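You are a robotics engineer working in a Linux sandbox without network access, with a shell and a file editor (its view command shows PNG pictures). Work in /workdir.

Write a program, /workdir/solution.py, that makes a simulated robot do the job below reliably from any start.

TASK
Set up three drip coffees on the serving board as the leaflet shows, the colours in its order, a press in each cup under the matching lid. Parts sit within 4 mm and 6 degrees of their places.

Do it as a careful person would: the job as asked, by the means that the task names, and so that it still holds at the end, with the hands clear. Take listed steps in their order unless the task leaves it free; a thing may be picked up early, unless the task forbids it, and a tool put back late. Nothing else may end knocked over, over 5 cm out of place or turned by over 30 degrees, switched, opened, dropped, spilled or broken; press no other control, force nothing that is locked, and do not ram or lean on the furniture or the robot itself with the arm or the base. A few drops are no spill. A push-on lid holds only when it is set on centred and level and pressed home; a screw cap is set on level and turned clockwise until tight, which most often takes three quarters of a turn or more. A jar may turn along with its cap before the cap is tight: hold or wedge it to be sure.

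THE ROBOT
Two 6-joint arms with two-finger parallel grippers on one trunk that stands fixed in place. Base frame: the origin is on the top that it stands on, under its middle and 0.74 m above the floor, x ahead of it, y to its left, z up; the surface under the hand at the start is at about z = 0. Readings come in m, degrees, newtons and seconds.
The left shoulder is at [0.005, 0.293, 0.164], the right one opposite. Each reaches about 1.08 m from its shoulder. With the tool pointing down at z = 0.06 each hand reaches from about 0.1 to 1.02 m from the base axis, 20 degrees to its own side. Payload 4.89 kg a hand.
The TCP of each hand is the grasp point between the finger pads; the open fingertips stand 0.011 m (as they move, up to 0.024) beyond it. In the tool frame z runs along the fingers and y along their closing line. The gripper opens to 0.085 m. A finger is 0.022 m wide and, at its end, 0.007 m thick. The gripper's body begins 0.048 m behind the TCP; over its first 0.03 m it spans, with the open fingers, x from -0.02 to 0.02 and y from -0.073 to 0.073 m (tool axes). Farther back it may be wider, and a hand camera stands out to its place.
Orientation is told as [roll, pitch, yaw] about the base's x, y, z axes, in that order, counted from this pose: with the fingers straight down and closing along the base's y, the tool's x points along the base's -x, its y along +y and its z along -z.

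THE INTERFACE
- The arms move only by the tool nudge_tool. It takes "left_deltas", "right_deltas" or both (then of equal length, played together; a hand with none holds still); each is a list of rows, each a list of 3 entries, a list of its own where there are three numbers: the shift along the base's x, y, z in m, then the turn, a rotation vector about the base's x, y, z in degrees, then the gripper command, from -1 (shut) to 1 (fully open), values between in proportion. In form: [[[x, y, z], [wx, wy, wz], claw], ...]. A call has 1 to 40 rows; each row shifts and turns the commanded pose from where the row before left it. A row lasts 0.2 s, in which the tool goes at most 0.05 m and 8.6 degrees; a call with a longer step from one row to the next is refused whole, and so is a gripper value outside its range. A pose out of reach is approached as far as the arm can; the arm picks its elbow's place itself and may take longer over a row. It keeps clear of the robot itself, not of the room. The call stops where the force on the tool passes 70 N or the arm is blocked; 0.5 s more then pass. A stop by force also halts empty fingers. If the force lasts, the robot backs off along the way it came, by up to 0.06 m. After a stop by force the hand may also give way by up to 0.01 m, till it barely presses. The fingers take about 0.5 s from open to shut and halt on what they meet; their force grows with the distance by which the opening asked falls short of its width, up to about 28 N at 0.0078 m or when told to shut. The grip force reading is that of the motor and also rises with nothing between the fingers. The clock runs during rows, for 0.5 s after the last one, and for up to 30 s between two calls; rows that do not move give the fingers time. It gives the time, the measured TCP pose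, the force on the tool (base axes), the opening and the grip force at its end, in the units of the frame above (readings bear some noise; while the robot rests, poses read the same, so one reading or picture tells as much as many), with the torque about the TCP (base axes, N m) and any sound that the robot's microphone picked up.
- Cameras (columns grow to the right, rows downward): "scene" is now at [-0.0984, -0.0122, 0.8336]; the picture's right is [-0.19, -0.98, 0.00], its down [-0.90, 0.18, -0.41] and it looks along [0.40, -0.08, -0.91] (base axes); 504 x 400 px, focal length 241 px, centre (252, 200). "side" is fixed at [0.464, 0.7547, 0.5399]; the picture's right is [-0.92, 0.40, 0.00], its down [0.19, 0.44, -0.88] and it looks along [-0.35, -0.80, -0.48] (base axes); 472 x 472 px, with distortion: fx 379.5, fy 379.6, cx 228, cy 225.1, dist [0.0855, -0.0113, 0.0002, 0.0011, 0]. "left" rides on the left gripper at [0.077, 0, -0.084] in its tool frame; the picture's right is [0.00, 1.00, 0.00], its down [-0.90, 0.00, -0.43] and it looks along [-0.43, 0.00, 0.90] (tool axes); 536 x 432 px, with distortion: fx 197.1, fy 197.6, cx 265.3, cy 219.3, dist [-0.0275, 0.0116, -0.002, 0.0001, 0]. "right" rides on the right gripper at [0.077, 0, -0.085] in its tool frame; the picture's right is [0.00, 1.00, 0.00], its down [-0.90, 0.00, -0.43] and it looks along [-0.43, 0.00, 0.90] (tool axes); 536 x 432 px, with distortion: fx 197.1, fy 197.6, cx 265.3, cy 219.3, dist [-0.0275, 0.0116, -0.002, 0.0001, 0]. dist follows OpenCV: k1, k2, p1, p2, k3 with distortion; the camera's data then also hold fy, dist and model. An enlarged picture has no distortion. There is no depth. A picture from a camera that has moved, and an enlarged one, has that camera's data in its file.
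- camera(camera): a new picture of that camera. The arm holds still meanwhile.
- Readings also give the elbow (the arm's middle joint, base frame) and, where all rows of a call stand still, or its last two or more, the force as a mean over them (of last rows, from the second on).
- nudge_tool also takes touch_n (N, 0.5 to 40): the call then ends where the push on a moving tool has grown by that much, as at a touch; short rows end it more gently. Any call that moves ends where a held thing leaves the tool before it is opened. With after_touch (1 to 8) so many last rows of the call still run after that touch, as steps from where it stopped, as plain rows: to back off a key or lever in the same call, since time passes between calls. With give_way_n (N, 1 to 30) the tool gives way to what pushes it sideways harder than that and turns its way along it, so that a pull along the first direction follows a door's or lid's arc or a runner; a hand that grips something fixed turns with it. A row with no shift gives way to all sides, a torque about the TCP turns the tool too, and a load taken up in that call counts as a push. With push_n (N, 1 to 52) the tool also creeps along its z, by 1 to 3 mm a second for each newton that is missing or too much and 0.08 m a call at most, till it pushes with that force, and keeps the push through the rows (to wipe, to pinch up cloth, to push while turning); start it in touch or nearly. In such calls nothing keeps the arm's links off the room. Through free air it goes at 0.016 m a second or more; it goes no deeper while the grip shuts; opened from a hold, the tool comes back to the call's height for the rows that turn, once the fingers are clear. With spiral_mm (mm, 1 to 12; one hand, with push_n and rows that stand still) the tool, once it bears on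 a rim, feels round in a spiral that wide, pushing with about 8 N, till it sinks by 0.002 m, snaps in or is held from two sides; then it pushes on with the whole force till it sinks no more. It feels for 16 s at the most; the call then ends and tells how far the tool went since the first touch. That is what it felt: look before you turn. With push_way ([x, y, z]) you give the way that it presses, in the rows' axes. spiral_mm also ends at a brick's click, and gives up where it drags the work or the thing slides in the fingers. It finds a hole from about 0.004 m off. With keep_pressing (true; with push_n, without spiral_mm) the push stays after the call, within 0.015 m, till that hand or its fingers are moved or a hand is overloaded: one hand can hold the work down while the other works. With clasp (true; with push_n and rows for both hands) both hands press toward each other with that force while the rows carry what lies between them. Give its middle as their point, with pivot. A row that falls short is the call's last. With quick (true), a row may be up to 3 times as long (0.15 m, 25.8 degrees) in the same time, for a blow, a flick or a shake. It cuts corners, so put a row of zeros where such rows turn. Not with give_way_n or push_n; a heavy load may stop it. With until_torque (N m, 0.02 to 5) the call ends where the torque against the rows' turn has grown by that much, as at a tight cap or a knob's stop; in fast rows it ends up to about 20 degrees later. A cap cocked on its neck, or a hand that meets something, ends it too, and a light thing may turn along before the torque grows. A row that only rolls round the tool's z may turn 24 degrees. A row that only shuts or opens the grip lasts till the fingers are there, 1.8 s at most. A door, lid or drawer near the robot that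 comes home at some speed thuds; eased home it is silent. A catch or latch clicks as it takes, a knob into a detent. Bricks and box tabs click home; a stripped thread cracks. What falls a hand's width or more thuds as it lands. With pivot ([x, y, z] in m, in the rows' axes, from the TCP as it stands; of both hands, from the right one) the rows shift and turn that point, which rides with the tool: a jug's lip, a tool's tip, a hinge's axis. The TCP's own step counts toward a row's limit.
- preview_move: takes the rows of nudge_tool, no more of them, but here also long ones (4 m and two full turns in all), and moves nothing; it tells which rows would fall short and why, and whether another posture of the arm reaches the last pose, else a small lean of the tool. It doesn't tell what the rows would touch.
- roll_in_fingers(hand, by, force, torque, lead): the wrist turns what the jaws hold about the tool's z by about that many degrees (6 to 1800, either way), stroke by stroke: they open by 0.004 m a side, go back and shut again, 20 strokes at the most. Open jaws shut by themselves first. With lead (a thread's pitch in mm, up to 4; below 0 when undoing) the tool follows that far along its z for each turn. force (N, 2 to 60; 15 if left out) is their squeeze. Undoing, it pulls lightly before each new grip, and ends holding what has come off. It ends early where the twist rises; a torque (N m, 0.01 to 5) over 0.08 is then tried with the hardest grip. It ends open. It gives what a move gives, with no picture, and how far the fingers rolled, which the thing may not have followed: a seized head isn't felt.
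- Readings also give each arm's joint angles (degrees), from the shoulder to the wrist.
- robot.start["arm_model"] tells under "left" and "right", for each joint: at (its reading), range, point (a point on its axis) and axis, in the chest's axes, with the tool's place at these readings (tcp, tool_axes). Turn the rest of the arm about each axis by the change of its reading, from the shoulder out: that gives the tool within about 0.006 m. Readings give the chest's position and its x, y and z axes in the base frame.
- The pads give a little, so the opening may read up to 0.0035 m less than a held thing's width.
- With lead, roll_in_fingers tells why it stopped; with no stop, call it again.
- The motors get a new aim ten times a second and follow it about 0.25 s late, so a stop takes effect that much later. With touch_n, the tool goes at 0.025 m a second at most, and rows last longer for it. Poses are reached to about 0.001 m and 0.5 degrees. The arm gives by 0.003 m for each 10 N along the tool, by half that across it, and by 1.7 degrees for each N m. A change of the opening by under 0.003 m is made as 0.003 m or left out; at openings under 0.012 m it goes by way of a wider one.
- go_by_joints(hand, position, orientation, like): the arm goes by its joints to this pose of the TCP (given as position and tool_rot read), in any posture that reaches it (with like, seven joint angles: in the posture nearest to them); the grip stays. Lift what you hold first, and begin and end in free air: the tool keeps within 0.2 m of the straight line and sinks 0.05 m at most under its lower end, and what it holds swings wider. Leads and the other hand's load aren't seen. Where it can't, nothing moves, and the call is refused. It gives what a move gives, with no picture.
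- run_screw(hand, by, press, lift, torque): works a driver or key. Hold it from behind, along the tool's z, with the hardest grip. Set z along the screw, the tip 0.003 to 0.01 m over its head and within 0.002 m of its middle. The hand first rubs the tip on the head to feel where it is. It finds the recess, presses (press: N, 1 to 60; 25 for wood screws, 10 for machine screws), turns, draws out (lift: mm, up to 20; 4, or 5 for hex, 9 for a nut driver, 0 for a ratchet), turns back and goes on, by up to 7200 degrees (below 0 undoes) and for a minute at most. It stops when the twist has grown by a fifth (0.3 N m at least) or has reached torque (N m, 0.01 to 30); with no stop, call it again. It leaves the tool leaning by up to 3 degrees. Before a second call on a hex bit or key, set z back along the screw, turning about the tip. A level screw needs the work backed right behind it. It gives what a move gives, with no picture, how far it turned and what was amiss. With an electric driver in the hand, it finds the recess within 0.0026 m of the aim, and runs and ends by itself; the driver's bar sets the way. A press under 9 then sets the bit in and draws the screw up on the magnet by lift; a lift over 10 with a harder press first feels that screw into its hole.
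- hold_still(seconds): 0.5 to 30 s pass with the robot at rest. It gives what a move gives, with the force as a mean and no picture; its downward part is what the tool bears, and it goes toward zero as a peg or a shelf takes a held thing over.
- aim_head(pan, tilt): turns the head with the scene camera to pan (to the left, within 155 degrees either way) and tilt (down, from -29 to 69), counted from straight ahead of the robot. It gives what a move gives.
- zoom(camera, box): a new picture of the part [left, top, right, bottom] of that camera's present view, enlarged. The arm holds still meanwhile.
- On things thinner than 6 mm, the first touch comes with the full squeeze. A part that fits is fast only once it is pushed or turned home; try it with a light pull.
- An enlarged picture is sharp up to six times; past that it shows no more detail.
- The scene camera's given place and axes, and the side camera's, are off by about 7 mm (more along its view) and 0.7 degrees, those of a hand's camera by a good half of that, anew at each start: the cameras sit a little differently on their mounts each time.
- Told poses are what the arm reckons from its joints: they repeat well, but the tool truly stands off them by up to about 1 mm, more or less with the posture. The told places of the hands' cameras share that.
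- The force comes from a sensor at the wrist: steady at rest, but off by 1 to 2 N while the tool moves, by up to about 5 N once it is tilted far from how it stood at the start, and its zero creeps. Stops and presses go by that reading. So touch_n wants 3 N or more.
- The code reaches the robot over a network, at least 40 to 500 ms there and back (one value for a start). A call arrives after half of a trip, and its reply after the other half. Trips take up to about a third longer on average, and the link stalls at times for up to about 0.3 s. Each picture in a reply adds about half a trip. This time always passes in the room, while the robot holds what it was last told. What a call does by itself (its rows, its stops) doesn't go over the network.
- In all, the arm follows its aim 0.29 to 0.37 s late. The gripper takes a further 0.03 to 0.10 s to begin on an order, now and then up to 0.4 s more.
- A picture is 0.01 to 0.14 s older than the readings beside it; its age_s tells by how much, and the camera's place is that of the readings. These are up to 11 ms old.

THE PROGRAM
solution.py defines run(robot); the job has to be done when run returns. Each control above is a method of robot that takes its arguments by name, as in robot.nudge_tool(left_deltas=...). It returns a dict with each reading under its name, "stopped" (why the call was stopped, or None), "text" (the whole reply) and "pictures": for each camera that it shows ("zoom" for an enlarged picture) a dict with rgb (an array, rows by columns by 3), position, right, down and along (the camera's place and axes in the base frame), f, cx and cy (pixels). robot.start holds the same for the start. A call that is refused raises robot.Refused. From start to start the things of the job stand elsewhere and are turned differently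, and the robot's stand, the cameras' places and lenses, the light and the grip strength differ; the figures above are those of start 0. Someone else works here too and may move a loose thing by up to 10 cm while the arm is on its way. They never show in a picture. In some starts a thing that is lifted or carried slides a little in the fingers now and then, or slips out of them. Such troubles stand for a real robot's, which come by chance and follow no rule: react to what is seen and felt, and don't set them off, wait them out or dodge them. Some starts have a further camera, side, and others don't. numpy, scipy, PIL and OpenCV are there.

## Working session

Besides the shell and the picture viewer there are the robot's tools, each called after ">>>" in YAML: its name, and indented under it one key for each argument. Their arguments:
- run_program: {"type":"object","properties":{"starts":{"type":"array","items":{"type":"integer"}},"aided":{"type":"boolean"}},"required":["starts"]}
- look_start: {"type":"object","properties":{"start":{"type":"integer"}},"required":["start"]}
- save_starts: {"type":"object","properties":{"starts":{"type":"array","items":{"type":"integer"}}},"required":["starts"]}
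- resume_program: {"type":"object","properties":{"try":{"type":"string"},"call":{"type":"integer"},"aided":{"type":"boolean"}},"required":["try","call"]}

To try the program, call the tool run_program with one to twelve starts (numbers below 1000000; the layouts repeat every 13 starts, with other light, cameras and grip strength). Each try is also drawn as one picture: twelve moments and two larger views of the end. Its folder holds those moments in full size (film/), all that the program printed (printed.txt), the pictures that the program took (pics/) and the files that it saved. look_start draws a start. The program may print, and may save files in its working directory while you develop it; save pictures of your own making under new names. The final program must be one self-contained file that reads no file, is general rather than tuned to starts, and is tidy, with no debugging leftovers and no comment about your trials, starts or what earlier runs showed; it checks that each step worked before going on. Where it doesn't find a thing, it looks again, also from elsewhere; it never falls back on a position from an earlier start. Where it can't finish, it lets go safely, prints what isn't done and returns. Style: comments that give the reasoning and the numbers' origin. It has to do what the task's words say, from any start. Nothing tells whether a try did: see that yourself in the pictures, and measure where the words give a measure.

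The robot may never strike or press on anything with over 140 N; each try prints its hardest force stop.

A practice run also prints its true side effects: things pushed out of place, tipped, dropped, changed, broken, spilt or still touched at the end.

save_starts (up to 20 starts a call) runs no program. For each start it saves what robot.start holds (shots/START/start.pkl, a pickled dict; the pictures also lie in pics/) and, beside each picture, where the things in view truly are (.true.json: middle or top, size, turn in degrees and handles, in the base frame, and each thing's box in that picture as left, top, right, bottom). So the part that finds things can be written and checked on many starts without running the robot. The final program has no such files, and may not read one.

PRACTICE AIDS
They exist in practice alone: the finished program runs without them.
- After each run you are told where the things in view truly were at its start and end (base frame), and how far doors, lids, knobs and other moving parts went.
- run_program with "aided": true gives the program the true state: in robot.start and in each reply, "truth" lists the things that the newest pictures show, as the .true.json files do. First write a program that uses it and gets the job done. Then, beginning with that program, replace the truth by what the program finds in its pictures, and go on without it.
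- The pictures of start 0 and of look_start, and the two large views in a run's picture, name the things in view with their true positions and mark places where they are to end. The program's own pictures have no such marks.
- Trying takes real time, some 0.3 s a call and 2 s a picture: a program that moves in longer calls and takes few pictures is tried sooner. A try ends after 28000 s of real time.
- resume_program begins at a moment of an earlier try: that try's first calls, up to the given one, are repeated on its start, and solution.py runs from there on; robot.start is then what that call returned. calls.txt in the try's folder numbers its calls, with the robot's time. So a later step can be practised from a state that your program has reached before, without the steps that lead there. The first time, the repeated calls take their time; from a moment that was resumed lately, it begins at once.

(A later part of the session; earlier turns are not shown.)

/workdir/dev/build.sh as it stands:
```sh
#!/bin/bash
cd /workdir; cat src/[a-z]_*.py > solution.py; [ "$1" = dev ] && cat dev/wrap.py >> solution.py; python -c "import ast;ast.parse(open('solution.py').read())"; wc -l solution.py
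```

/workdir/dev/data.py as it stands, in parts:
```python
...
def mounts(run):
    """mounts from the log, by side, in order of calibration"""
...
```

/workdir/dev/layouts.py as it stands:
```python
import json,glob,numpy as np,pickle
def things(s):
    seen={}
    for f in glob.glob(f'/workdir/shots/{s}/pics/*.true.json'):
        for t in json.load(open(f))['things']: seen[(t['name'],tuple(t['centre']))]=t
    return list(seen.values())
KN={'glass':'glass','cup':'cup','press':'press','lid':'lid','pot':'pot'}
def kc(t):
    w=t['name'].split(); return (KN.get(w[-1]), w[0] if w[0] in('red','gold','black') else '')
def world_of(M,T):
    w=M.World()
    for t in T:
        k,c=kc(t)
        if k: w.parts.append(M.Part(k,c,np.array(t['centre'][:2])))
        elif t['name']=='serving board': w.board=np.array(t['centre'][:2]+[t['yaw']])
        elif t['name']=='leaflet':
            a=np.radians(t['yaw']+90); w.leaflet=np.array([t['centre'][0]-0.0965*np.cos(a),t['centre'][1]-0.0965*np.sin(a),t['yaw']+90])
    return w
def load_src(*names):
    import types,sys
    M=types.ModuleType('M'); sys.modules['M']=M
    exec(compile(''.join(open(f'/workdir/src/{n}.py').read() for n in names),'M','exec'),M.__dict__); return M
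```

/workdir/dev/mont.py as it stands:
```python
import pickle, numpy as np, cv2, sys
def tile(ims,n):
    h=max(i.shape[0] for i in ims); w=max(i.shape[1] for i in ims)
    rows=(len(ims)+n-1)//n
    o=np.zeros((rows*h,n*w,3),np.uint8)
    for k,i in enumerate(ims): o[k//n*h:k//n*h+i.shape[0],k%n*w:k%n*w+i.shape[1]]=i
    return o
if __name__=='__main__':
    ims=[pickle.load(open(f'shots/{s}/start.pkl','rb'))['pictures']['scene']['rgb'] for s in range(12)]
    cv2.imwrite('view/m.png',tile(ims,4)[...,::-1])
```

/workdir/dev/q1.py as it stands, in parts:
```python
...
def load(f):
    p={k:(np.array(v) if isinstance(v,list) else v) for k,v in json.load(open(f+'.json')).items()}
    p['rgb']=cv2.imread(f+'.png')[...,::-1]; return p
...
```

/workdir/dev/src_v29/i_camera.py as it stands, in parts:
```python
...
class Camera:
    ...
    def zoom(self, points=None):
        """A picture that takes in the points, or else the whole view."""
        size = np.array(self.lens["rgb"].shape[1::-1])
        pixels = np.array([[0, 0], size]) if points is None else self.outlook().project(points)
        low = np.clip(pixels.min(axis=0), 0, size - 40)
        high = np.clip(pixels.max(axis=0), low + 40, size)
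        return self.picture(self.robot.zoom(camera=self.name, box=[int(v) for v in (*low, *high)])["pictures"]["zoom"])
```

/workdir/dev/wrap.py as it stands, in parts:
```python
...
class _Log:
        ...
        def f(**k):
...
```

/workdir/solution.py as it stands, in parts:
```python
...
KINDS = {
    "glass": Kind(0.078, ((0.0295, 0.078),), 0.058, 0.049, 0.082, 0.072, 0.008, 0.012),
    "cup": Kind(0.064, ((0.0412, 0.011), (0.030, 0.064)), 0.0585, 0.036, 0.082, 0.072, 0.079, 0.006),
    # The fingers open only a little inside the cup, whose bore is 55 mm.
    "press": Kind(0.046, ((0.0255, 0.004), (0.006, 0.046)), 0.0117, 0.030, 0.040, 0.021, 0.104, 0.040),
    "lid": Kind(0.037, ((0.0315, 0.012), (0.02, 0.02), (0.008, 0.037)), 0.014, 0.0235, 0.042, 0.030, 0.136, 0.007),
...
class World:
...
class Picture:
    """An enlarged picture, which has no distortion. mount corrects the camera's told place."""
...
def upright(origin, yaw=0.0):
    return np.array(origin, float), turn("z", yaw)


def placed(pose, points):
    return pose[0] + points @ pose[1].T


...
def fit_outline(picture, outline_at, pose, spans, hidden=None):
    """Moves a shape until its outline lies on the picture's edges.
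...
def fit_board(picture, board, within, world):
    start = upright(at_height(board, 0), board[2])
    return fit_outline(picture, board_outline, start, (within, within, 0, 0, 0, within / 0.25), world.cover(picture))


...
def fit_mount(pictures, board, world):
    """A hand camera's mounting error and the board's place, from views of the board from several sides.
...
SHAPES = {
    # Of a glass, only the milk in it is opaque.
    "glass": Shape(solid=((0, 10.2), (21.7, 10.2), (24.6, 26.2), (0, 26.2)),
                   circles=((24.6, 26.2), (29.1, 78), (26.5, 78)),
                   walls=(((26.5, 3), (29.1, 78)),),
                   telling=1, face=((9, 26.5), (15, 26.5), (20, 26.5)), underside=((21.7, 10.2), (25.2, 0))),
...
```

View /workdir/view/p40001.png

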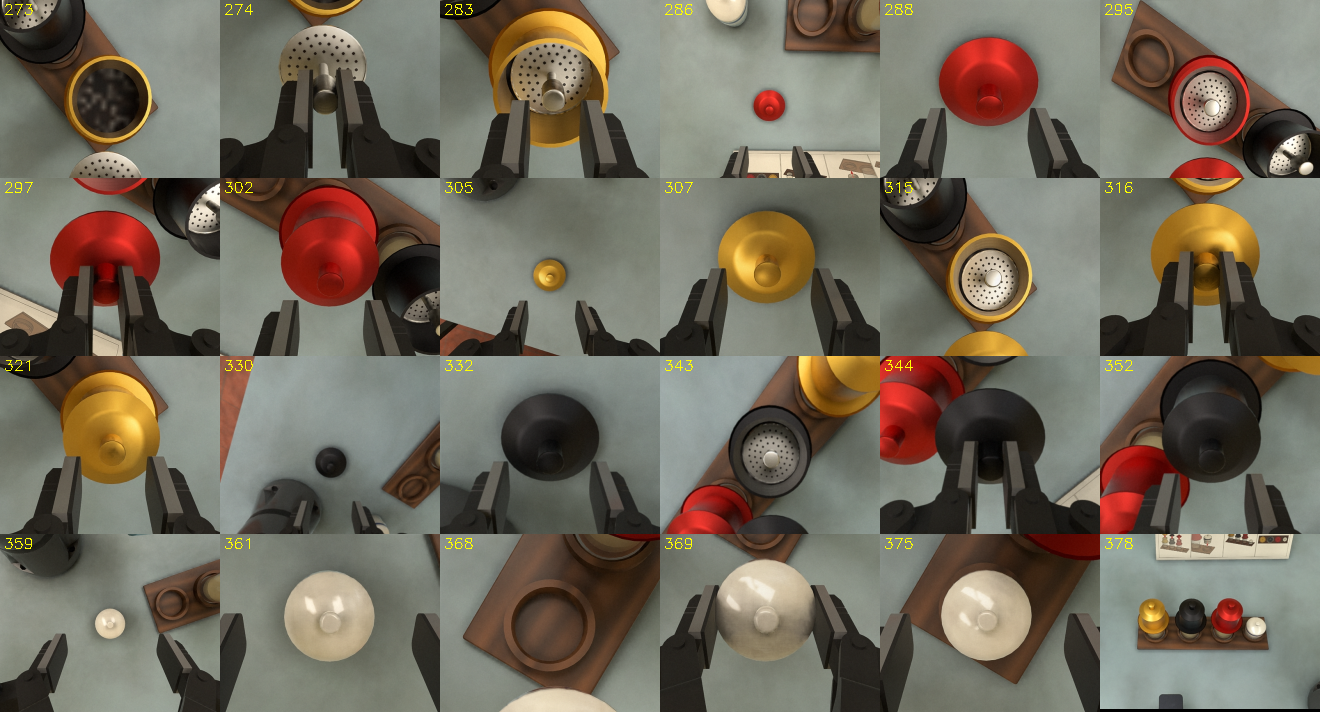

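```bash
cd /workdir && python -c "
import json;T=json.load(open('shots/2/pics/000_scene.true.json'));print([t for t in (T if isinstance(T,list) else T.get('things')) if 'board' in t['name']])"; grep -h "SURVEYED" runs/0*_start{2,15,2602,1302}/log.txt | cut -c1-80; cat dev/data.py; for r in 019 020 021 022 028; do for d in runs/${r}_start*; do echo -n "$d:$(grep -c true-me $d/log.txt) "; done; echo; done; sed -n 15,60p runs/021_start18/log.txt | cut -c1-170
```

```text
[{'name': 'serving board', 'centre': [0.255, 0.088, 0.01], 'size': [0.36, 0.1, 0.02], 'yaw': -87.0, 'tilt': 0, 'foot_top_z': [0.0, 0.02], 'box': [203, 196, 301, 233]}]
[39] SURVEYED ['gold', 'black', 'red'] [  0.255    0.0896 273.2151] [ 0.5509 -0.
[39] SURVEYED ['gold', 'black', 'red'] [  0.2542   0.0902 273.1832] [ 0.5655 -0.
[42] SURVEYED ['gold', 'black', 'red'] [  0.2564   0.0872 273.6796] [ 0.5706 -0.
[39] SURVEYED ['gold', 'black', 'red'] [  0.2547   0.0864 273.1783] [ 0.5468 -0.
import pickle,json,cv2,numpy as np,glob,os
RUNS={0:'runs/010_start0',**{s:f'runs/011_start{s}' for s in range(1,13)}}
import functools
@functools.lru_cache(4)
def calls(run):
    C=pickle.load(open(f'/workdir/{run}/calls.pkl','rb'))
    F=[f for f in sorted(glob.glob(f'/workdir/{run}/pics/*.png'),key=lambda f:int(os.path.basename(f).split('_')[0])) if not os.path.basename(f).startswith('000')]
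    P=[c for c in C if c['pics']]
    assert len(F)==len(P),(run,len(F),len(P))
    for c,f in zip(P,F): c['file']=f
    return C
def pic(run,c):
    (cam,p),=c['pics'].items(); p=dict(p)
    p['rgb']=np.ascontiguousarray(cv2.imread(c['file'])[...,::-1]); return p
def tagged(run,tag):
    return [c for c in calls(run) if c['pics'] and c['name'] in('camera','zoom') and (c['tag']==tag or (isinstance(c['tag'],tuple) and c['tag'][0]==tag))]
def tile(ims,n,size=None):
    if size: ims=[cv2.resize(i,None,fx=size/max(i.shape[:2]),fy=size/max(i.shape[:2]),interpolation=cv2.INTER_AREA) for i in ims]
    h=max(i.shape[0] for i in ims); w=max(i.shape[1] for i in ims)
    rows=(len(ims)+n-1)//n
    o=np.zeros((rows*h,n*w,3),np.uint8)
    for k,i in enumerate(ims): o[k//n*h:k//n*h+i.shape[0],k%n*w:k%n*w+i.shape[1]]=i
    return o
def show(ims,n,size=None): cv2.imwrite('/workdir/view/m.png',tile(ims,n,size)[...,::-1])
import sys; sys.path.insert(0,'/workdir/dev')
from layouts import load_src,kc
def pinhole(p):
    if 'dist' not in p: return p
    K=np.array([[p['f'],0,p['cx']],[0,p.get('fy',p['f']),p['cy']],[0,0,1]]); K2=K.copy(); K2[1,1]=p['f']
    q=dict(p); m=cv2.initUndistortRectifyMap(K,np.array(p['dist']),None,K2,p['rgb'].shape[1::-1],cv2.CV_32FC1)
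    q['rgb']=cv2.remap(p['rgb'],*m,cv2.INTER_CUBIC,borderMode=cv2.BORDER_REPLICATE); del q['dist']; return q
AM=pickle.load(open('/workdir/shots/0/start.pkl','rb'))['arm_model']
def tool(M,reply,side):
    return np.array(reply[side+'_position']),M.Rotation.from_euler('xyz',reply[side+'_tool_rot'],degrees=True).as_matrix()@M.FINGERS_DOWN
def last_reply(run,c):
    if 'left_position' in c['reply']: return c['reply']
    return [k for k in calls(run) if k['n']<c['n'] and 'left_position' in k['reply']][-1]['reply']
def picture(M,run,c,mounts={}):
    cam=c['args']['camera']
    r=last_reply(run,c); B=[M.MAST[M.MAST[:,2]<0.35]]
    for s in M.SIDES:
        t,a=tool(M,r,s); B.append(M.ArmShape(s,AM[s]).body(t[None],a[None],r[s+'_grip_width']).balls()[0])
    P=M.Picture(pinhole(pic(run,c)),mounts.get(cam,np.zeros(6)),0.02,np.vstack(B)); P.cam=cam
    return P
def truth(c,name=None): return [t for t in c['reply']['truth'] if name is None or name in t['name']]
def draw(P,edges,im=None,scale=1):
    im=cv2.resize(P.rgb,None,fx=scale,fy=scale,interpolation=cv2.INTER_CUBIC) if im is None else im
    if edges is None: return im
    o,w=edges.nearest(1.0)
    for p,k in zip(edges.pixels,w): cv2.circle(im,tuple(int(round(v*16)) for v in (p+0.5)*scale-0.5),12,(int(255*(1-k)),int(255*k),int(255*(k<0.5))),-1,cv2.LINE_AA,4)
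    return im
def nm(t):
    k,c=kc(t); return f'{c} {k}'.strip()
def foot(t): return np.array(t['centre'][:2]+[t['foot_top_z'][0]])
def nearest(c,name,at): return min([t for t in truth(c) if nm(t)==name],key=lambda t:np.linalg.norm(np.array(t['centre'])-at),default=None)
def bytag(run,*tags): return [c for c in calls(run) if c['pics'] and c['name']=='zoom' and all(t in c['tag'] for t in tags)]
import re
def mounts(run):
    """mounts from the log, by side, in order of calibration"""
    out={}; best={}; C=calls(run)
    for l in open(f'/workdir/{run}/log.txt'):
        m=re.match(r'\[(\d+)\] mount \d \(array\(\[(.*?)\]\).*float64\((.*?)\)',l)
        if m and float(m[3])>best.get(m[1],0):
            best[m[1]]=float(m[3])
            side=[c for c in C if c['n']<=int(m[1]) and c['name']=='zoom'][-1]['args']['camera']
            out[side]=np.array([float(x) for x in m[2].split(',')])
    return out
GOOD=[f'runs/017_start{s}' for s in (2,3,5,6,8,9,11)]
ALLM=('a_head','b_world','c_arm','d_plan','f_fit','g_board','g_shapes','h_find')
runs/019_start0:53 runs/019_start1:54 runs/019_start10:52 runs/019_start12:55 runs/019_start4:49 runs/019_start7:52 
runs/020_start14:58 runs/020_start15:55 runs/020_start16:55 runs/020_start17:54 runs/020_start21:55 runs/020_start22:54 
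runs/021_start18:0 runs/021_start19:0 runs/021_start20:0 runs/021_start23:0 runs/021_start24:0 runs/021_start25:0 
runs/022_start1300:0 runs/022_start1301:0 runs/022_start1302:0 runs/022_start1303:0 runs/022_start1304:0 runs/022_start1308:0 
runs/028_start1304:0 runs/028_start2600:0 runs/028_start2601:0 runs/028_start2602:0 
[39] PLAN glass [0.0377 0.1723] -> 0 [0.2357 0.2178] left park 120.0 lean 0.0 -60.0 -20.0 0.1
[44]   note ['glass'] missing {} extra {}
[46]   fit glass sup 0.57 shift [0.6 0. ] 
[52]   take True 0.0575
[55]   seat 0.87 [1.9 0.6]
[56]   load firm 0.51 slid 0.57 0.26 off [ 0.5  1.3 -0.4] tilt 0.4 w 0.0575 
[58]   lowered True [0.7 0.3 0.3] touch
[61]   fit glass sup 0.65 shift [ 0.4 -0.2] 
[61] PLAN glass [0.3823 0.4312] -> 1 [0.2373 0.1238] left park 120.0 lean 0.0 20.0 -30.0 0.2
[64]   note ['gold cup', 'glass'] missing {} extra {}
[66]   fit glass sup 0.51 shift [0.1 0.5] 
[71]   take True 0.0581
[74]   seat 0.85 [2.  0.6]
[75]   load firm 0.47 slid 0.51 0.29 off [-0.4  1.  -0.1] tilt 0.1 w 0.0581 
[80]   lowered True [ 0.7 -0.6  0.2] touch
[83]   fit glass sup 0.70 shift [ 0.  -0.5] 
[83] PLAN glass [0.2479 0.3621] -> 2 [0.2389 0.0298] left park 120.0 lean 12.0 -30.0 -40.0 1.2
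[86]   note ['gold cup', 'glass'] missing {} extra {}
[88]   fit glass sup 0.57 shift [0.6 0.4] 
[94]   take True 0.0583
[97]   seat 0.85 [1.7 0.4]
[98]   load firm 0.59 slid 0.66 0.66 off [-0.1  1.  -0.7] tilt 0.2 w 0.0583 
[102]   lowered True [ 0.3 -0.2  0.1] touch
[105]   fit glass sup 0.73 shift [0.  0.3] 
[105] PLAN gold cup [0.3644 0.3159] -> 0 [0.2357 0.2178] left park 120.0 lean 0.0 0.0 -20.0 0.1
[108]   note ['gold cup', 'red cup'] missing {} extra {}
[110]   fit gold cup sup 0.73 shift [0.5 0.5] 
[117]   take True 0.0597
[120]   fit glass sup 0.77 shift [-0.3  0.1] 
[120]   seat 0.77 [2.  0.5]
[121]   load firm 0.84 slid 0.84 0.84 off [ 0.1  0.7 -0.6] tilt 0.3 w 0.0597 
[123]   lowered True [0.4 0.3 0.2] touch
[126]   fit gold cup sup 0.74 shift [-0.2  0.6] 
[126] PLAN red cup [0.4239 0.1581] -> 2 [0.2389 0.0298] left park 120.0 lean 0.0 -20.0 -40.0 0.1
[129]   note ['red cup', 'pot'] missing {} extra {}
[131]   fit red cup sup 0.64 shift [-0.1  0.4] 
[136]   take True 0.0581
[139]   fit glass sup 0.75 shift [-0.2  0.2] 
[139]   seat 0.75 [1.6 0.9]
[140]   load firm 0.78 slid 0.78 0.78 off [ 0.1  1.1 -0.9] tilt 0.4 w 0.0581 
[142]   lowered True [-0.2  0.1 -0.5] touch
[145]   fit red cup sup 0.71 shift [-0.9  0.2] 
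[145] PLAN black cup [0.4493 0.5479] -> 1 [0.2373 0.1238] left park 120.0 lean 0.0 30.0 -30.0 0.2
[148]   note ['black cup'] missing {} extra {}
[150]   fit black cup sup 0.70 shift [-0.5  0.5] 
[155]   take True 0.0583
```

```bash
cd /workdir && cat > dev/t_err.py <<'E'
"""Per placement: measured shifts and true errors, from logs."""
import sys,glob,re,numpy as np
np.set_printoptions(precision=1,suppress=True,linewidth=200,sign=' ')
vec=lambda s:np.array([float(x) for x in s.split()])
rows=[]
for run in sorted(sum((glob.glob(f'/workdir/runs/{r}_start*') for r in sys.argv[1:]),[])):
    cur=None
    for l in open(run+'/log.txt'):
        if 'PLAN' in l:
            m=re.search(r'PLAN (.*?) \[.*-> (\S+) \[.*\] (left|right) park \S+ lean (\S+)',l); cur=dict(run=run[14:],kind=m[1].split()[-1],ring=m[2],side=m[3],lean=float(m[4]),stage='take')
        elif cur is None: continue
        elif 'take True' in l: cur['stage']='put'
        elif ' fit ' in l and cur['stage'] in('put','after'):
            m=re.search(r'shift \[(.*?)\](?: true-me \[(.*?)\])?',l); k='seat' if cur['stage']=='put' else 'after'
            cur[k+'_shift']=vec(m[1]); cur[k+'_err']=vec(m[2])[:2] if m[2] else np.full(2,np.nan)
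            if k=='after': rows.append(cur); cur=None
        elif ' seat ' in l and '[' in l[6:]: cur['seat_ring']=vec(re.search(r'seat \S+ \[(.*?)\]',l)[1])
        elif ' load ' in l:
            m=re.search(r'true-me \[(.*?)\]',l); cur['load_err']=vec(m[1])[:2] if m else np.full(2,np.nan)
        elif 'lowered True' in l: cur['low']=vec(re.search(r'True \[(.*?)\]',l)[1])[:2]; cur['stage']='after'
rows=[r for r in rows if r['ring']!='None']
for kind in('glass','cup','press','lid','pot'):
    R=[r for r in rows if r['kind']==kind]
    def st(f):
        a=np.array([np.linalg.norm(f(r)) for r in R if 'seat_err' in r or kind in('glass','pot')]); return f'{np.sqrt(np.nanmean(a**2)):.2f}/{np.nanmax(a):.1f}'
    out=[kind,len(R),'lowered',st(lambda r:r['low']),'after_shift',st(lambda r:r['after_shift']),'after-lowered',st(lambda r:r['after_shift']-r['low']),'seat-ring',st(lambda r:r['seat_ring'])]
    if kind not in('glass','pot'): out+=['seat_shift',st(lambda r:r['seat_shift']),'seat_err-load_err',st(lambda r:r['seat_err']-r['load_err']),'true rel',st(lambda r:r['after_shift']+r['after_err']-r['seat_err']),'seat_err',st(lambda r:r['seat_err']),'after_err',st(lambda r:r['after_err'])]
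    print(*out)
E
python dev/t_err.py 019 020 2>/dev/null; python dev/t_err.py 021 022 028 2>/dev/null; dev/build.sh dev
```

```text
glass 36 lowered 0.58/1.0 after_shift 0.60/1.3 after-lowered 0.44/0.9 seat-ring 1.90/3.0
cup 36 lowered 0.56/1.0 after_shift 0.51/0.9 after-lowered 0.56/1.0 seat-ring 1.97/3.8 seat_shift 0.97/2.5 seat_err-load_err 0.94/1.6 true rel 0.90/1.5 seat_err 1.21/2.5 after_err 1.26/2.6
press 36 lowered 0.66/1.7 after_shift 0.68/1.1 after-lowered 0.63/1.2 seat-ring 1.73/3.7 seat_shift 1.64/3.1 seat_err-load_err 0.66/1.3 true rel 0.92/2.0 seat_err 1.44/2.4 after_err 1.41/2.6
lid 36 lowered 0.53/1.0 after_shift 0.75/1.3 after-lowered 0.64/1.4 seat-ring 1.72/3.7 seat_shift 1.31/2.8 seat_err-load_err 0.78/1.7 true rel 0.95/2.1 seat_err 1.48/2.6 after_err 1.42/2.6
pot 10 lowered 0.45/0.9 after_shift 0.56/1.0 after-lowered 0.52/0.9 seat-ring 1.11/2.5
glass 48 lowered 0.52/1.1 after_shift 0.62/1.2 after-lowered 0.47/0.9 seat-ring 1.82/2.5
cup 47 lowered 0.52/1.1 after_shift 0.57/1.1 after-lowered 0.58/1.1 seat-ring 1.86/2.9 seat_shift 0.98/3.0 seat_err-load_err nan/nan true rel nan/nan seat_err nan/nan after_err nan/nan
press 45 lowered 0.62/1.3 after_shift 0.58/1.2 after-lowered 0.62/1.1 seat-ring 1.74/3.9 seat_shift 1.33/2.7 seat_err-load_err nan/nan true rel nan/nan seat_err nan/nan after_err nan/nan
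lid 44 lowered 0.51/1.1 after_shift 0.61/1.5 after-lowered 0.58/1.2 seat-ring 1.73/3.7 seat_shift 1.29/2.6 seat_err-load_err nan/nan true rel nan/nan seat_err nan/nan after_err nan/nan
pot 14 lowered 0.51/1.1 after_shift 0.60/1.0 after-lowered 0.41/0.6 seat-ring 1.35/3.2
1928 solution.py
```

>>> run_program:
  starts: [2615,2607,2605]
  aided: true

```text
start 2615: the program ran to its end; ended at 662 s after 364 calls; force stops 0; side effects: none; picture: runs/032_start2615/film.png
truly, at the start (base frame, m): serving board middle [0.255, 0.088, 0.01], turned -87.0 degrees; coffee glass middle [0.474, 0.396, 0.039], turned -120.0 degrees; gold phin cup middle [0.445, 0.261, 0.032], turned 134.0 degrees; phin press middle [0.107, 0.124, 0.023], turned -161.0 degrees; gold phin lid middle [0.305, -0.18, 0.019], turned 33.0 degrees; coffee glass middle [0.17, 0.573, 0.039], turned 176.0 degrees; black phin cup middle [0.26, 0.448, 0.032], turned -23.0 degrees; phin press middle [0.488, -0.329, 0.023], turned 74.0 degrees; black phin lid middle [0.135, -0.2, 0.019], turned -93.0 degrees; coffee glass middle [0.101, 0.262, 0.039], turned 163.0 degrees; red phin cup middle [0.456, 0.054, 0.032], turned -62.0 degrees; phin press middle [0.178, -0.355, 0.023], turned -162.0 degrees; red phin lid middle [0.439, -0.103, 0.019], turned 120.0 degrees; sugar pot middle [0.357, 0.034, 0.031], turned 92.0 degrees; leaflet middle [0.648, -0.007, 0.133], turned -86.0 degrees
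truly, at the end (base frame, m): serving board middle [0.255, 0.088, 0.01], turned -87.0 degrees; coffee glass middle [0.258, 0.03, 0.047], turned -171.0 degrees; gold phin cup middle [0.247, 0.217, 0.111], turned 133.0 degrees; phin press middle [0.253, 0.123, 0.127], turned -150.0 degrees; gold phin lid middle [0.247, 0.217, 0.155], turned 62.0 degrees; coffee glass middle [0.247, 0.218, 0.047], turned 136.0 degrees; black phin cup middle [0.253, 0.123, 0.111], turned -62.0 degrees; phin press middle [0.258, 0.03, 0.127], turned 74.0 degrees; black phin lid middle [0.253, 0.123, 0.155], turned -63.0 degrees; coffee glass middle [0.252, 0.124, 0.047], turned 153.0 degrees; red phin cup middle [0.258, 0.03, 0.111], turned -72.0 degrees; phin press middle [0.247, 0.218, 0.127], turned -172.0 degrees; red phin lid middle [0.258, 0.03, 0.155], turned 140.0 degrees; sugar pot middle [0.263, -0.054, 0.039], turned 61.0 degrees; burner ear middle [0.241, -0.926, 0.05], turned 90.0 degrees; burner ear middle [0.239, -1.004, 0.05], turned -90.0 degrees
Done: three drip coffees and the sugar pot stand on the board.
real 761

start 2607: the program ran to its end; ended at 559 s after 348 calls; force stops 0; side effects: none; picture: runs/032_start2607/film.png
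truly, at the start (base frame, m): serving board middle [0.2, 0.004, 0.01], turned 99.0 degrees; coffee glass middle [0.0, 0.164, 0.039], turned -37.0 degrees; gold phin cup middle [0.5, 0.138, 0.032], turned -87.0 degrees; phin press middle [0.326, -0.308, 0.023], turned 148.0 degrees; gold phin lid middle [0.19, -0.519, 0.019], turned 65.0 degrees; coffee glass middle [0.477, 0.4, 0.039], turned 51.0 degrees; black phin cup middle [0.304, 0.333, 0.032], turned -63.0 degrees; phin press middle [0.327, -0.467, 0.023], turned 132.0 degrees; black phin lid middle [0.049, -0.192, 0.019], turned -47.0 degrees; coffee glass middle [0.337, 0.191, 0.039], turned 132.0 degrees; red phin cup middle [0.48, -0.004, 0.032], turned 32.0 degrees; phin press middle [0.23, -0.34, 0.023], turned -10.0 degrees; red phin lid middle [0.362, -0.2, 0.019], turned -1.0 degrees; sugar pot middle [0.468, -0.242, 0.031], turned 46.0 degrees; leaflet middle [0.667, -0.076, 0.133], turned -90.0 degrees
truly, at the end (base frame, m): serving board middle [0.2, 0.004, 0.01], turned 99.0 degrees; coffee glass middle [0.206, -0.031, 0.047], turned -27.0 degrees; gold phin cup middle [0.22, -0.123, 0.111], turned -127.0 degrees; phin press middle [0.22, -0.122, 0.127], turned 179.0 degrees; gold phin lid middle [0.22, -0.122, 0.155], turned 96.0 degrees; coffee glass middle [0.22, -0.124, 0.047], turned -40.0 degrees; black phin cup middle [0.205, -0.03, 0.111], turned -124.0 degrees; phin press middle [0.205, -0.03, 0.127], turned -139.0 degrees; black phin lid middle [0.206, -0.03, 0.155], turned -38.0 degrees; coffee glass middle [0.191, 0.062, 0.047], turned 102.0 degrees; red phin cup middle [0.191, 0.062, 0.111], turned 24.0 degrees; phin press middle [0.19, 0.063, 0.127], turned -10.0 degrees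; red phin lid middle [0.191, 0.063, 0.155], turned -1.0 degrees; sugar pot middle [0.177, 0.145, 0.039], turned 5.0 degrees
Done: three drip coffees and the sugar pot stand on the board.
real 649

start 2605: the program ran to its end; ended at 518 s after 346 calls; force stops 0; side effects: none; picture: runs/032_start2605/film.png
truly, at the start (base frame, m): serving board middle [0.239, 0.088, 0.01], turned -89.0 degrees; coffee glass middle [0.383, 0.433, 0.039], turned 177.0 degrees; gold phin cup middle [0.363, 0.317, 0.032], turned 152.0 degrees; phin press middle [0.116, -0.005, 0.023], turned 116.0 degrees; gold phin lid middle [0.361, -0.075, 0.019], turned -23.0 degrees; coffee glass middle [0.04, 0.169, 0.039], turned 99.0 degrees; black phin cup middle [0.45, 0.551, 0.032], turned 20.0 degrees; phin press middle [0.233, -0.219, 0.023], turned -59.0 degrees; black phin lid middle [0.357, -0.192, 0.019], turned 80.0 degrees; coffee glass middle [0.246, 0.362, 0.039], turned -89.0 degrees; red phin cup middle [0.422, 0.159, 0.032], turned 147.0 degrees; phin press middle [0.162, -0.34, 0.023], turned -179.0 degrees; red phin lid middle [0.124, -0.098, 0.019], turned 86.0 degrees; sugar pot middle [0.401, 0.028, 0.031], turned 5.0 degrees; leaflet middle [0.646, 0.078, 0.133], turned -86.0 degrees
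truly, at the end (base frame, m): serving board middle [0.239, 0.088, 0.01], turned -89.0 degrees; coffee glass middle [0.238, 0.124, 0.047], turned 117.0 degrees; gold phin cup middle [0.237, 0.219, 0.111], turned 142.0 degrees; phin press middle [0.239, 0.125, 0.127], turned 135.0 degrees; gold phin lid middle [0.237, 0.219, 0.155], turned -32.0 degrees; coffee glass middle [0.237, 0.218, 0.047], turned 118.0 degrees; black phin cup middle [0.238, 0.125, 0.111], turned -41.0 degrees; phin press middle [0.24, 0.031, 0.127], turned -29.0 degrees; black phin lid middle [0.238, 0.125, 0.155], turned 110.0 degrees; coffee glass middle [0.24, 0.031, 0.047], turned -89.0 degrees; red phin cup middle [0.24, 0.032, 0.111], turned 126.0 degrees; phin press middle [0.237, 0.218, 0.127], turned -170.0 degrees; red phin lid middle [0.24, 0.032, 0.155], turned 87.0 degrees; sugar pot middle [0.241, -0.055, 0.039], turned 15.0 degrees; burner ear middle [0.24, -0.926, 0.05], turned 90.0 degrees; burner ear middle [0.239, -1.004, 0.05], turned -90.0 degrees
Done: three drip coffees and the sugar pot stand on the board.
real 627
```

```bash
cd /workdir && python dev/t_err.py 032 2>/dev/null; cat runs/031_start2615/pics/077_zoom.json 2>/dev/null | head -c 600; python - <<'E'
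import sys,glob,cv2,json; sys.path.insert(0,'dev')
from mont import tile
ims=[]
for f in sorted(glob.glob('runs/031_start2615/pics/*zoom.png'))[8:80]:
    i=cv2.imread(f); s=150/max(i.shape[:2]); i=cv2.resize(i,None,fx=s,fy=s,interpolation=cv2.INTER_AREA)
    cv2.putText(i,f.split('/')[-1][:3],(3,14),0,0.5,(0,255,255),1); ims.append(i)
cv2.imwrite('view/p2615.png',tile(ims,9))
E
grep -n "PLAN\|mount\|lowered\|seat\| fit\|load" runs/032_start2615/log.txt | cut -c1-150 | head -70
```

```text
glass 9 lowered 0.61/1.0 after_shift 0.63/1.1 after-lowered 0.43/0.7 seat-ring 1.71/2.1
cup 9 lowered 0.57/0.8 after_shift 0.60/1.1 after-lowered 0.76/1.2 seat-ring 1.78/2.2 seat_shift 0.81/1.9 seat_err-load_err 1.03/1.4 true rel 0.97/1.5 seat_err 1.17/1.8 after_err 1.15/1.9
press 9 lowered 0.64/1.0 after_shift 0.53/0.9 after-lowered 0.54/0.9 seat-ring 1.63/2.2 seat_shift 2.21/3.2 seat_err-load_err 0.56/1.0 true rel 0.79/1.3 seat_err 1.97/3.0 after_err 1.86/2.3
lid 9 lowered 0.63/1.1 after_shift 0.59/1.0 after-lowered 0.64/1.0 seat-ring 1.50/2.0 seat_shift 1.48/2.6 seat_err-load_err 0.61/1.3 true rel 0.65/1.3 seat_err 1.55/2.8 after_err 1.60/2.6
pot 3 lowered 0.50/0.7 after_shift 0.70/0.9 after-lowered 0.33/0.5 seat-ring 1.46/2.2
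{"position": [0.1225, 0.5406, 0.3067], "right": [-0.5011, 0.8654, -0.0039], "down": [0.8418, 0.4884, 0.2298], "along": [0.2008, 0.1118, -0.9733], "f": 373.0, "cx": 268.5, "cy": 255.9, "age_s": 0.034}15:[42] mount 3 (array([-0.0002,  0.0013,  0.0035, -0.0039,  0.0048,  0.0033]), array([ 0.2558,  0.0662, 93.1201]), np.float64(0.6126181548200476))
16:[42] mount 3 (array([-0.0004,  0.0013,  0.0036, -0.0036,  0.0062,  0.0007]), array([  0.2546,   0.0881, 273.2866]), np.float64(0.8739180527173295))
17:[55] mount 3 (array([ 0.0031, -0.0014, -0.002 , -0.003 ,  0.004 , -0.0039]), array([  0.2531,   0.0869, 273.3298]), np.float64(0.8958752104571681))
18:[55] mount 3 (array([ 0.0033, -0.0013, -0.0019, -0.0026,  0.0014,  0.0012]), array([  0.2542,   0.065 , 452.984 ]), np.float64(0.6039398947718361))
20:[55] PLAN glass [0.1713 0.5684] -> 0 [0.2455 0.2167] left park 120.0 lean 12.0 30.0 -10.0 1.3
22:[63]   fit glass sup 0.67 shift [0.5 0.3] true-me [ 0.5 -0.6  0. ] tilt 0
24:[71]   seat 0.93 [1.5 1.4]
25:[72]   load firm 0.71 slid 0.77 0.77 off [-0.7  0.5 -0.2] tilt 0.1 w 0.0584 true-me [-0.4 -0.1  0.3] tilt 0
26:[74]   lowered True [ 0.2  0.2 -0.1] touch
27:[77]   fit glass sup 0.78 shift [0.4 0.1] true-me [-0.4 -0.2  0. ] tilt 0
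28:[77] PLAN glass [0.1054 0.2762] -> 1 [0.251  0.1228] right park 150.0 lean 0.0 70.0 60.0 2.0
30:[86]   fit glass sup 0.62 shift [0.1 0.4] true-me [1.4 1.1 0. ] tilt 0
32:[96]   seat 0.92 [-0.1  0.1]
33:[97]   load firm 0.50 slid 0.60 0.32 off [-0.6  1.2 -0.6] tilt 0.7 w 0.0584 true-me [1.9 0.7 0.4] tilt 0
34:[100]   lowered True [-0.3  0.2 -0.6] touch
35:[103]   fit glass sup 0.77 shift [-0.   0.3] true-me [1.2 0.8 0. ] tilt 0
36:[103] PLAN glass [0.4729 0.3912] -> 2 [0.2564 0.029 ] left park 120.0 lean 0.0 10.0 -40.0 0.7
38:[111]   fit glass sup 0.64 shift [0.2 0.1] true-me [-0.2 -0.4  0. ] tilt 0
40:[120]   seat 0.86 [1.7 1.2]
41:[121]   load firm 0.48 slid 0.59 0.32 off [-0.2  0.5 -0.5] tilt 0.3 w 0.0576 true-me [ 0.  -0.6  0.1] tilt 0
42:[123]   lowered True [ 0.3  0.3 -0.2] touch
43:[126]   fit glass sup 0.78 shift [0.  0.4] true-me [-0.2 -0.6  0. ] tilt 0
44:[126] PLAN gold cup [0.4451 0.2616] -> 0 [0.2455 0.2167] left park 120.0 lean 0.0 -10.0 -10.0 0.0
46:[131]   fit gold cup sup 0.69 shift [0.3 0.2] true-me [-0.5 -0.8  0. ] tilt 0
48:[141]   fit glass sup 0.88 shift [-0.3 -0. ] true-me [-0.1 -0.1  0. ] tilt 0
49:[141]   seat 0.88 [1.6 1.4]
50:[142]   load firm 0.92 slid 0.92 0.92 off [ 0.4  0.2 -0.8] tilt 0.0 w 0.0592 true-me [-0.8 -0.4  0.5] tilt 0
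51:[147]   lowered True [ 0.4 -0.6 -0.5] touch
52:[150]   fit gold cup sup 0.82 shift [-0.2 -0.5] true-me [ 0.1 -0.6  0. ] tilt 0
53:[150] PLAN red cup [0.4637 0.0694] -> 2 [0.2564 0.029 ] left park 120.0 lean 0.0 -30.0 -40.0 0.1
55:[155]   fit red cup sup 0.76 shift [ 0.1 -0. ] true-me [-0.5  0.   0. ] tilt 0
57:[163]   fit glass sup 0.82 shift [-0.1 -0.1] true-me [-0.1 -0.5  0. ] tilt 0
58:[163]   seat 0.82 [1.6 1.5]
59:[164]   load firm 0.93 slid 0.93 0.93 off [-0.4 -0.1 -0.7] tilt 0.3 w 0.0595 true-me [-0.8  0.1  0.2] tilt 0
60:[166]   lowered True [ 0.1 -0.5 -0.4] touch
61:[169]   fit red cup sup 0.84 shift [ 0.3 -0.2] true-me [-0.3 -0.3  0. ] tilt 0
62:[169] PLAN black cup [0.2593 0.4477] -> 1 [0.251  0.1228] left park 120.0 lean 12.0 0.0 -40.0 1.2
64:[174]   fit black cup sup 0.88 shift [0.4 0.1] true-me [ 0.4 -0.3  0. ] tilt 0
66:[181]   fit glass sup 0.80 shift [1.8 0.7] true-me [-0.6  0.   0. ] tilt 0
67:[181]   seat 0.80 [1.7 1.1]
68:[182]   load firm 0.88 slid 0.89 0.89 off [-0.5  0.5  0. ] tilt 0.1 w 0.0592 true-me [-0.5 -0.5  0.1] tilt 0
69:[185]   lowered True [ 0.2 -0.1  0. ] touch
70:[188]   fit black cup sup 0.84 shift [-0.1 -0.4] true-me [-0.5 -0.6  0. ] tilt 0
71:[188] PLAN press [0.1059 0.1229] -> 1 [0.251  0.1228] left park 120.0 lean 0.0 -50.0 -40.0 0.1
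73:[193]   fit press sup 0.72 shift [-0.3  0.6] true-me [-0.5 -0.3  0. ] tilt 0
75:[200]   fit black cup sup 0.71 shift [-0.2 -0.2] true-me [-0.3 -0.4  0. ] tilt 0
76:[200]   seat 0.71 [1.4 0.5]
77:[201]   load firm 0.74 slid 0.76 0.75 off [ 0.5 -0.4  0.4] tilt 0.3 w 0.0116 true-me [ 0.1 -0.4 -0.3] tilt 0
78:[206]   lowered True [ 0.9 -0.4 -0. ] touch
79:[209]   fit press sup 0.68 shift [0.4 0.4] true-me [ 0.2 -0.8  0. ] tilt 0
80:[209] PLAN press [ 0.4842 -0.3352] -> 2 [0.2564 0.029 ] left park 120.0 lean 0.0 -50.0 -50.0 0.0
82:[214]   fit press sup 0.75 shift [0.  0.5] true-me [ 0.3 -0.5  0. ] tilt 0
84:[222]   fit red cup sup 0.71 shift [-0.4  0. ] true-me [ 0.  -0.3  0. ] tilt 0
85:[222]   seat 0.71 [1.5 1.3]
86:[223]   load firm 0.69 slid 0.71 0.70 off [ 0.6 -0.3 -0.8] tilt 0.3 w 0.012 true-me [ 0.6 -0.6 -0. ] tilt 0
87:[226]   lowered True [ 0.2 -0.5  0.2] touch
88:[229]   fit press sup 0.64 shift [-0.2 -0. ] true-me [ 0.2 -0.3  0. ] tilt 0
89:[229] PLAN press [ 0.1842 -0.3412] -> None [ 0.34 -0.36] left park 150.0 lean 24.0 80.0 10.0 3.5
91:[236]   fit press sup 0.88 shift [0.3 0.1] true-me [-0.1 -0.2  0. ] tilt 0
93:[245]   load firm 0.63 slid 0.79 0.79 off [ 1.2  0.1 -5. ] tilt 0.4 w 0.012 true-me [-1.1 -1.1  5. ] tilt 0
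94:[247]   lowered True [ 0.4 -0.4 -4.8] touch
95:[250]   fit press sup 0.84 shift [-1.5 -0.2] true-me [ 0.5 -0.8  0. ] tilt 0
96:[250] PLAN press [ 0.3385 -0.3602] -> 0 [0.2455 0.2167] right park 20.0 lean 0.0 -10.0 50.0 1.0
98:[257]   fit press sup 0.82 shift [0.1 0.3] true-me [1.8 0.4 0. ] tilt 0
100:[264]   fit gold cup sup 0.81 shift [-1.8 -1. ] true-me [1.9 0.4 0. ] tilt 0
101:[264]   seat 0.81 [-0.4 -0. ]
102:[265]   load firm 0.65 slid 0.64 0.53 off [-0.7  0.9 -0. ] tilt 0.1 w 0.0116 true-me [1.8 0.3 0.4] tilt 0
103:[267]   lowered True [0.5 0.5 0.1] touch
104:[270]   fit press sup 0.73 shift [0.6 0.2] true-me [1.3 1.2 0. ] tilt 0
105:[270] PLAN red lid [ 0.4387 -0.1021] -> 2 [0.2564 0.029 ] right park 20.0 lean 0.0 30.0 50.0 0.1
```

View /workdir/view/p2615.png

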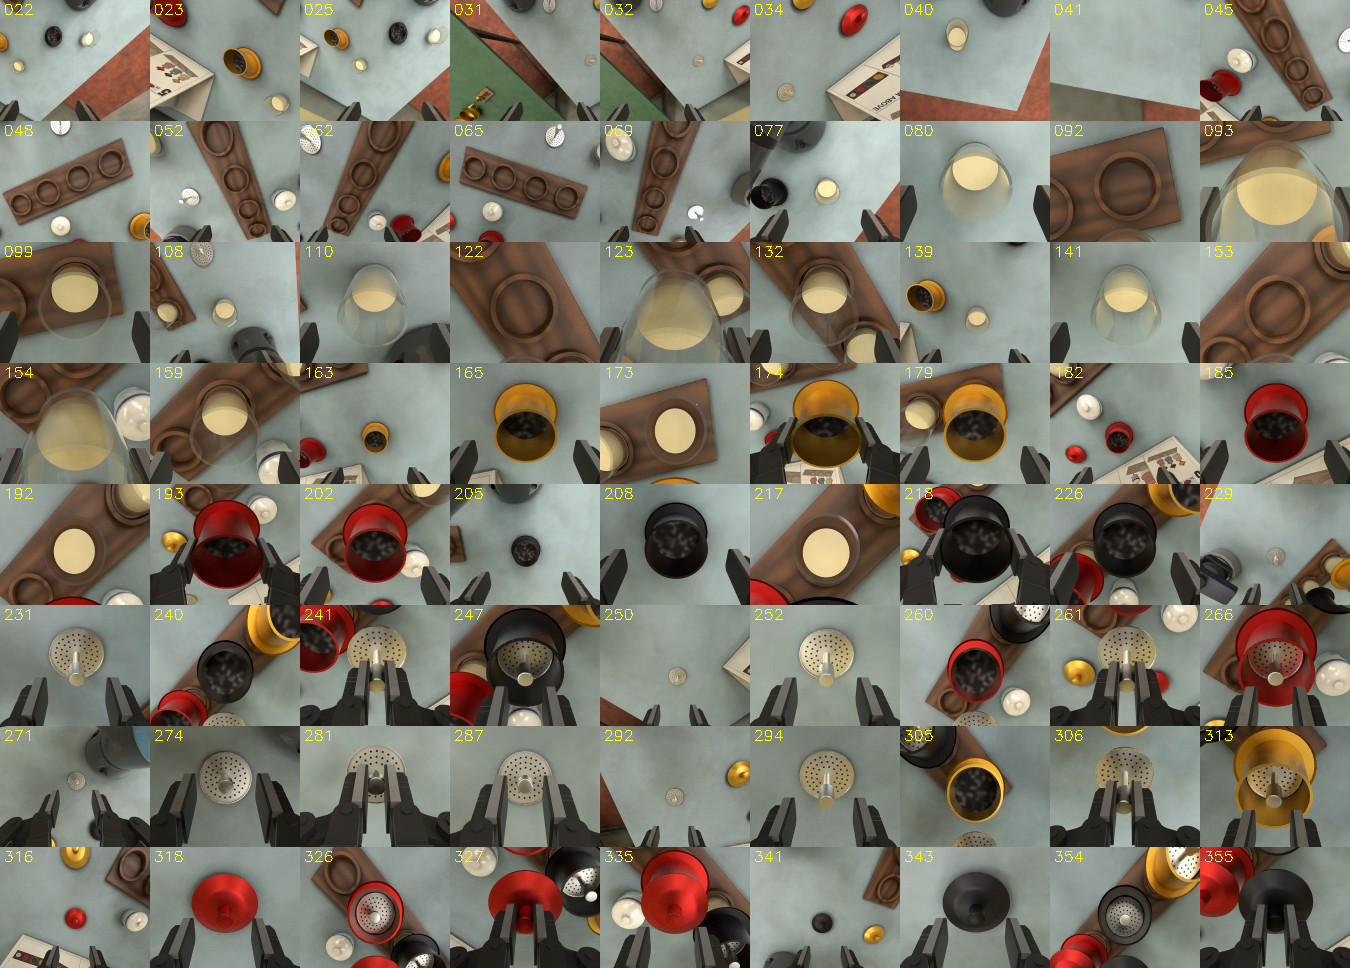

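```bash
cd /workdir && cat > /tmp/q.py <<'E'
import sys,json,cv2,numpy as np
sys.path.insert(0,'/workdir'); import importlib
import types; M=types.ModuleType('M'); sys.modules['M']=M
exec(open('/workdir/runs/031_start2615/solution.py').read(),M.__dict__)
np.set_printoptions(precision=2,suppress=True)
def P(n,mount=np.zeros(6)):
    f=f'/workdir/runs/031_start2615/pics/{n:03d}_zoom'; d=json.load(open(f+'.json')); d['rgb']=np.ascontiguousarray(cv2.imread(f+'.png')[...,::-1])
    return M.Picture(d,mount,0.006,np.zeros((0,4)))
W=M.World(); b=np.array([0.2546,0.0881,273.2]); mounts={}
for side,ns in(('left',(45,48,52)),('right',(62,65,69))):
    mounts[side],bb,s=M.fit_mount([P(n) for n in ns],b,W); print(side,mounts[side]*1000,bb*[1000,1000,1],s)
W.board=b
L,R=mounts['left'],mounts['right']
def ring(n,m):
    f=M.fit_board(P(n,m),b,0.005,W); return M.placed(f.pose,np.array([-0.13,0,0]))[:2]*1000,round(f.support,2)
def part(n,m,kind):
    f=M.fit_outline(P(n,m),M.SHAPES[kind].outline,M.upright((0.246,0.217,M.KINDS[kind].seat_z)),(0.005,0.005,0,0,0,0)); return f.xy*1000,round(f.support,2)
print('ring',ring(92,L)); print('glass after',part(99,L,'glass'),'ring in it',ring(99,L))
print('glass seat',part(173,L,'glass'),'ring in it',ring(173,L)); print('cup after',part(179,L,'cup'),'ring in it',ring(179,L))
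print('cup seat (right)',part(305,R,'cup'),'ring in it',ring(305,R)); print('press after',part(313,R,'press'),'cup in it',part(313,R,'cup'))
E
python /tmp/q.py
```

```text
left [ 0.07  1.39  3.62 -3.03  5.76 -3.18] [254.69  88.06 273.5 ] 0.8900132102548671
right [ 3.06 -1.3  -1.91 -2.38  4.28 -2.59] [253.06  86.87 273.27] 0.8953788148725047
ring (array([247.23, 218.16]), np.float64(0.91))
glass after (array([246.28, 217.77]), np.float64(0.77)) ring in it (array([247.12, 218.11]), np.float64(0.72))
glass seat (array([246.24, 217.81]), np.float64(0.85)) ring in it (array([247.09, 218.08]), np.float64(0.69))
cup after (array([246.  , 217.07]), np.float64(0.8)) ring in it (array([247.27, 217.93]), np.float64(0.47))
cup seat (right) (array([244.21, 216.12]), np.float64(0.79)) ring in it (array([245.37, 216.88]), np.float64(0.3))
press after (array([242.82, 214.54]), np.float64(0.58)) cup in it (array([243.9 , 215.97]), np.float64(0.58))
```

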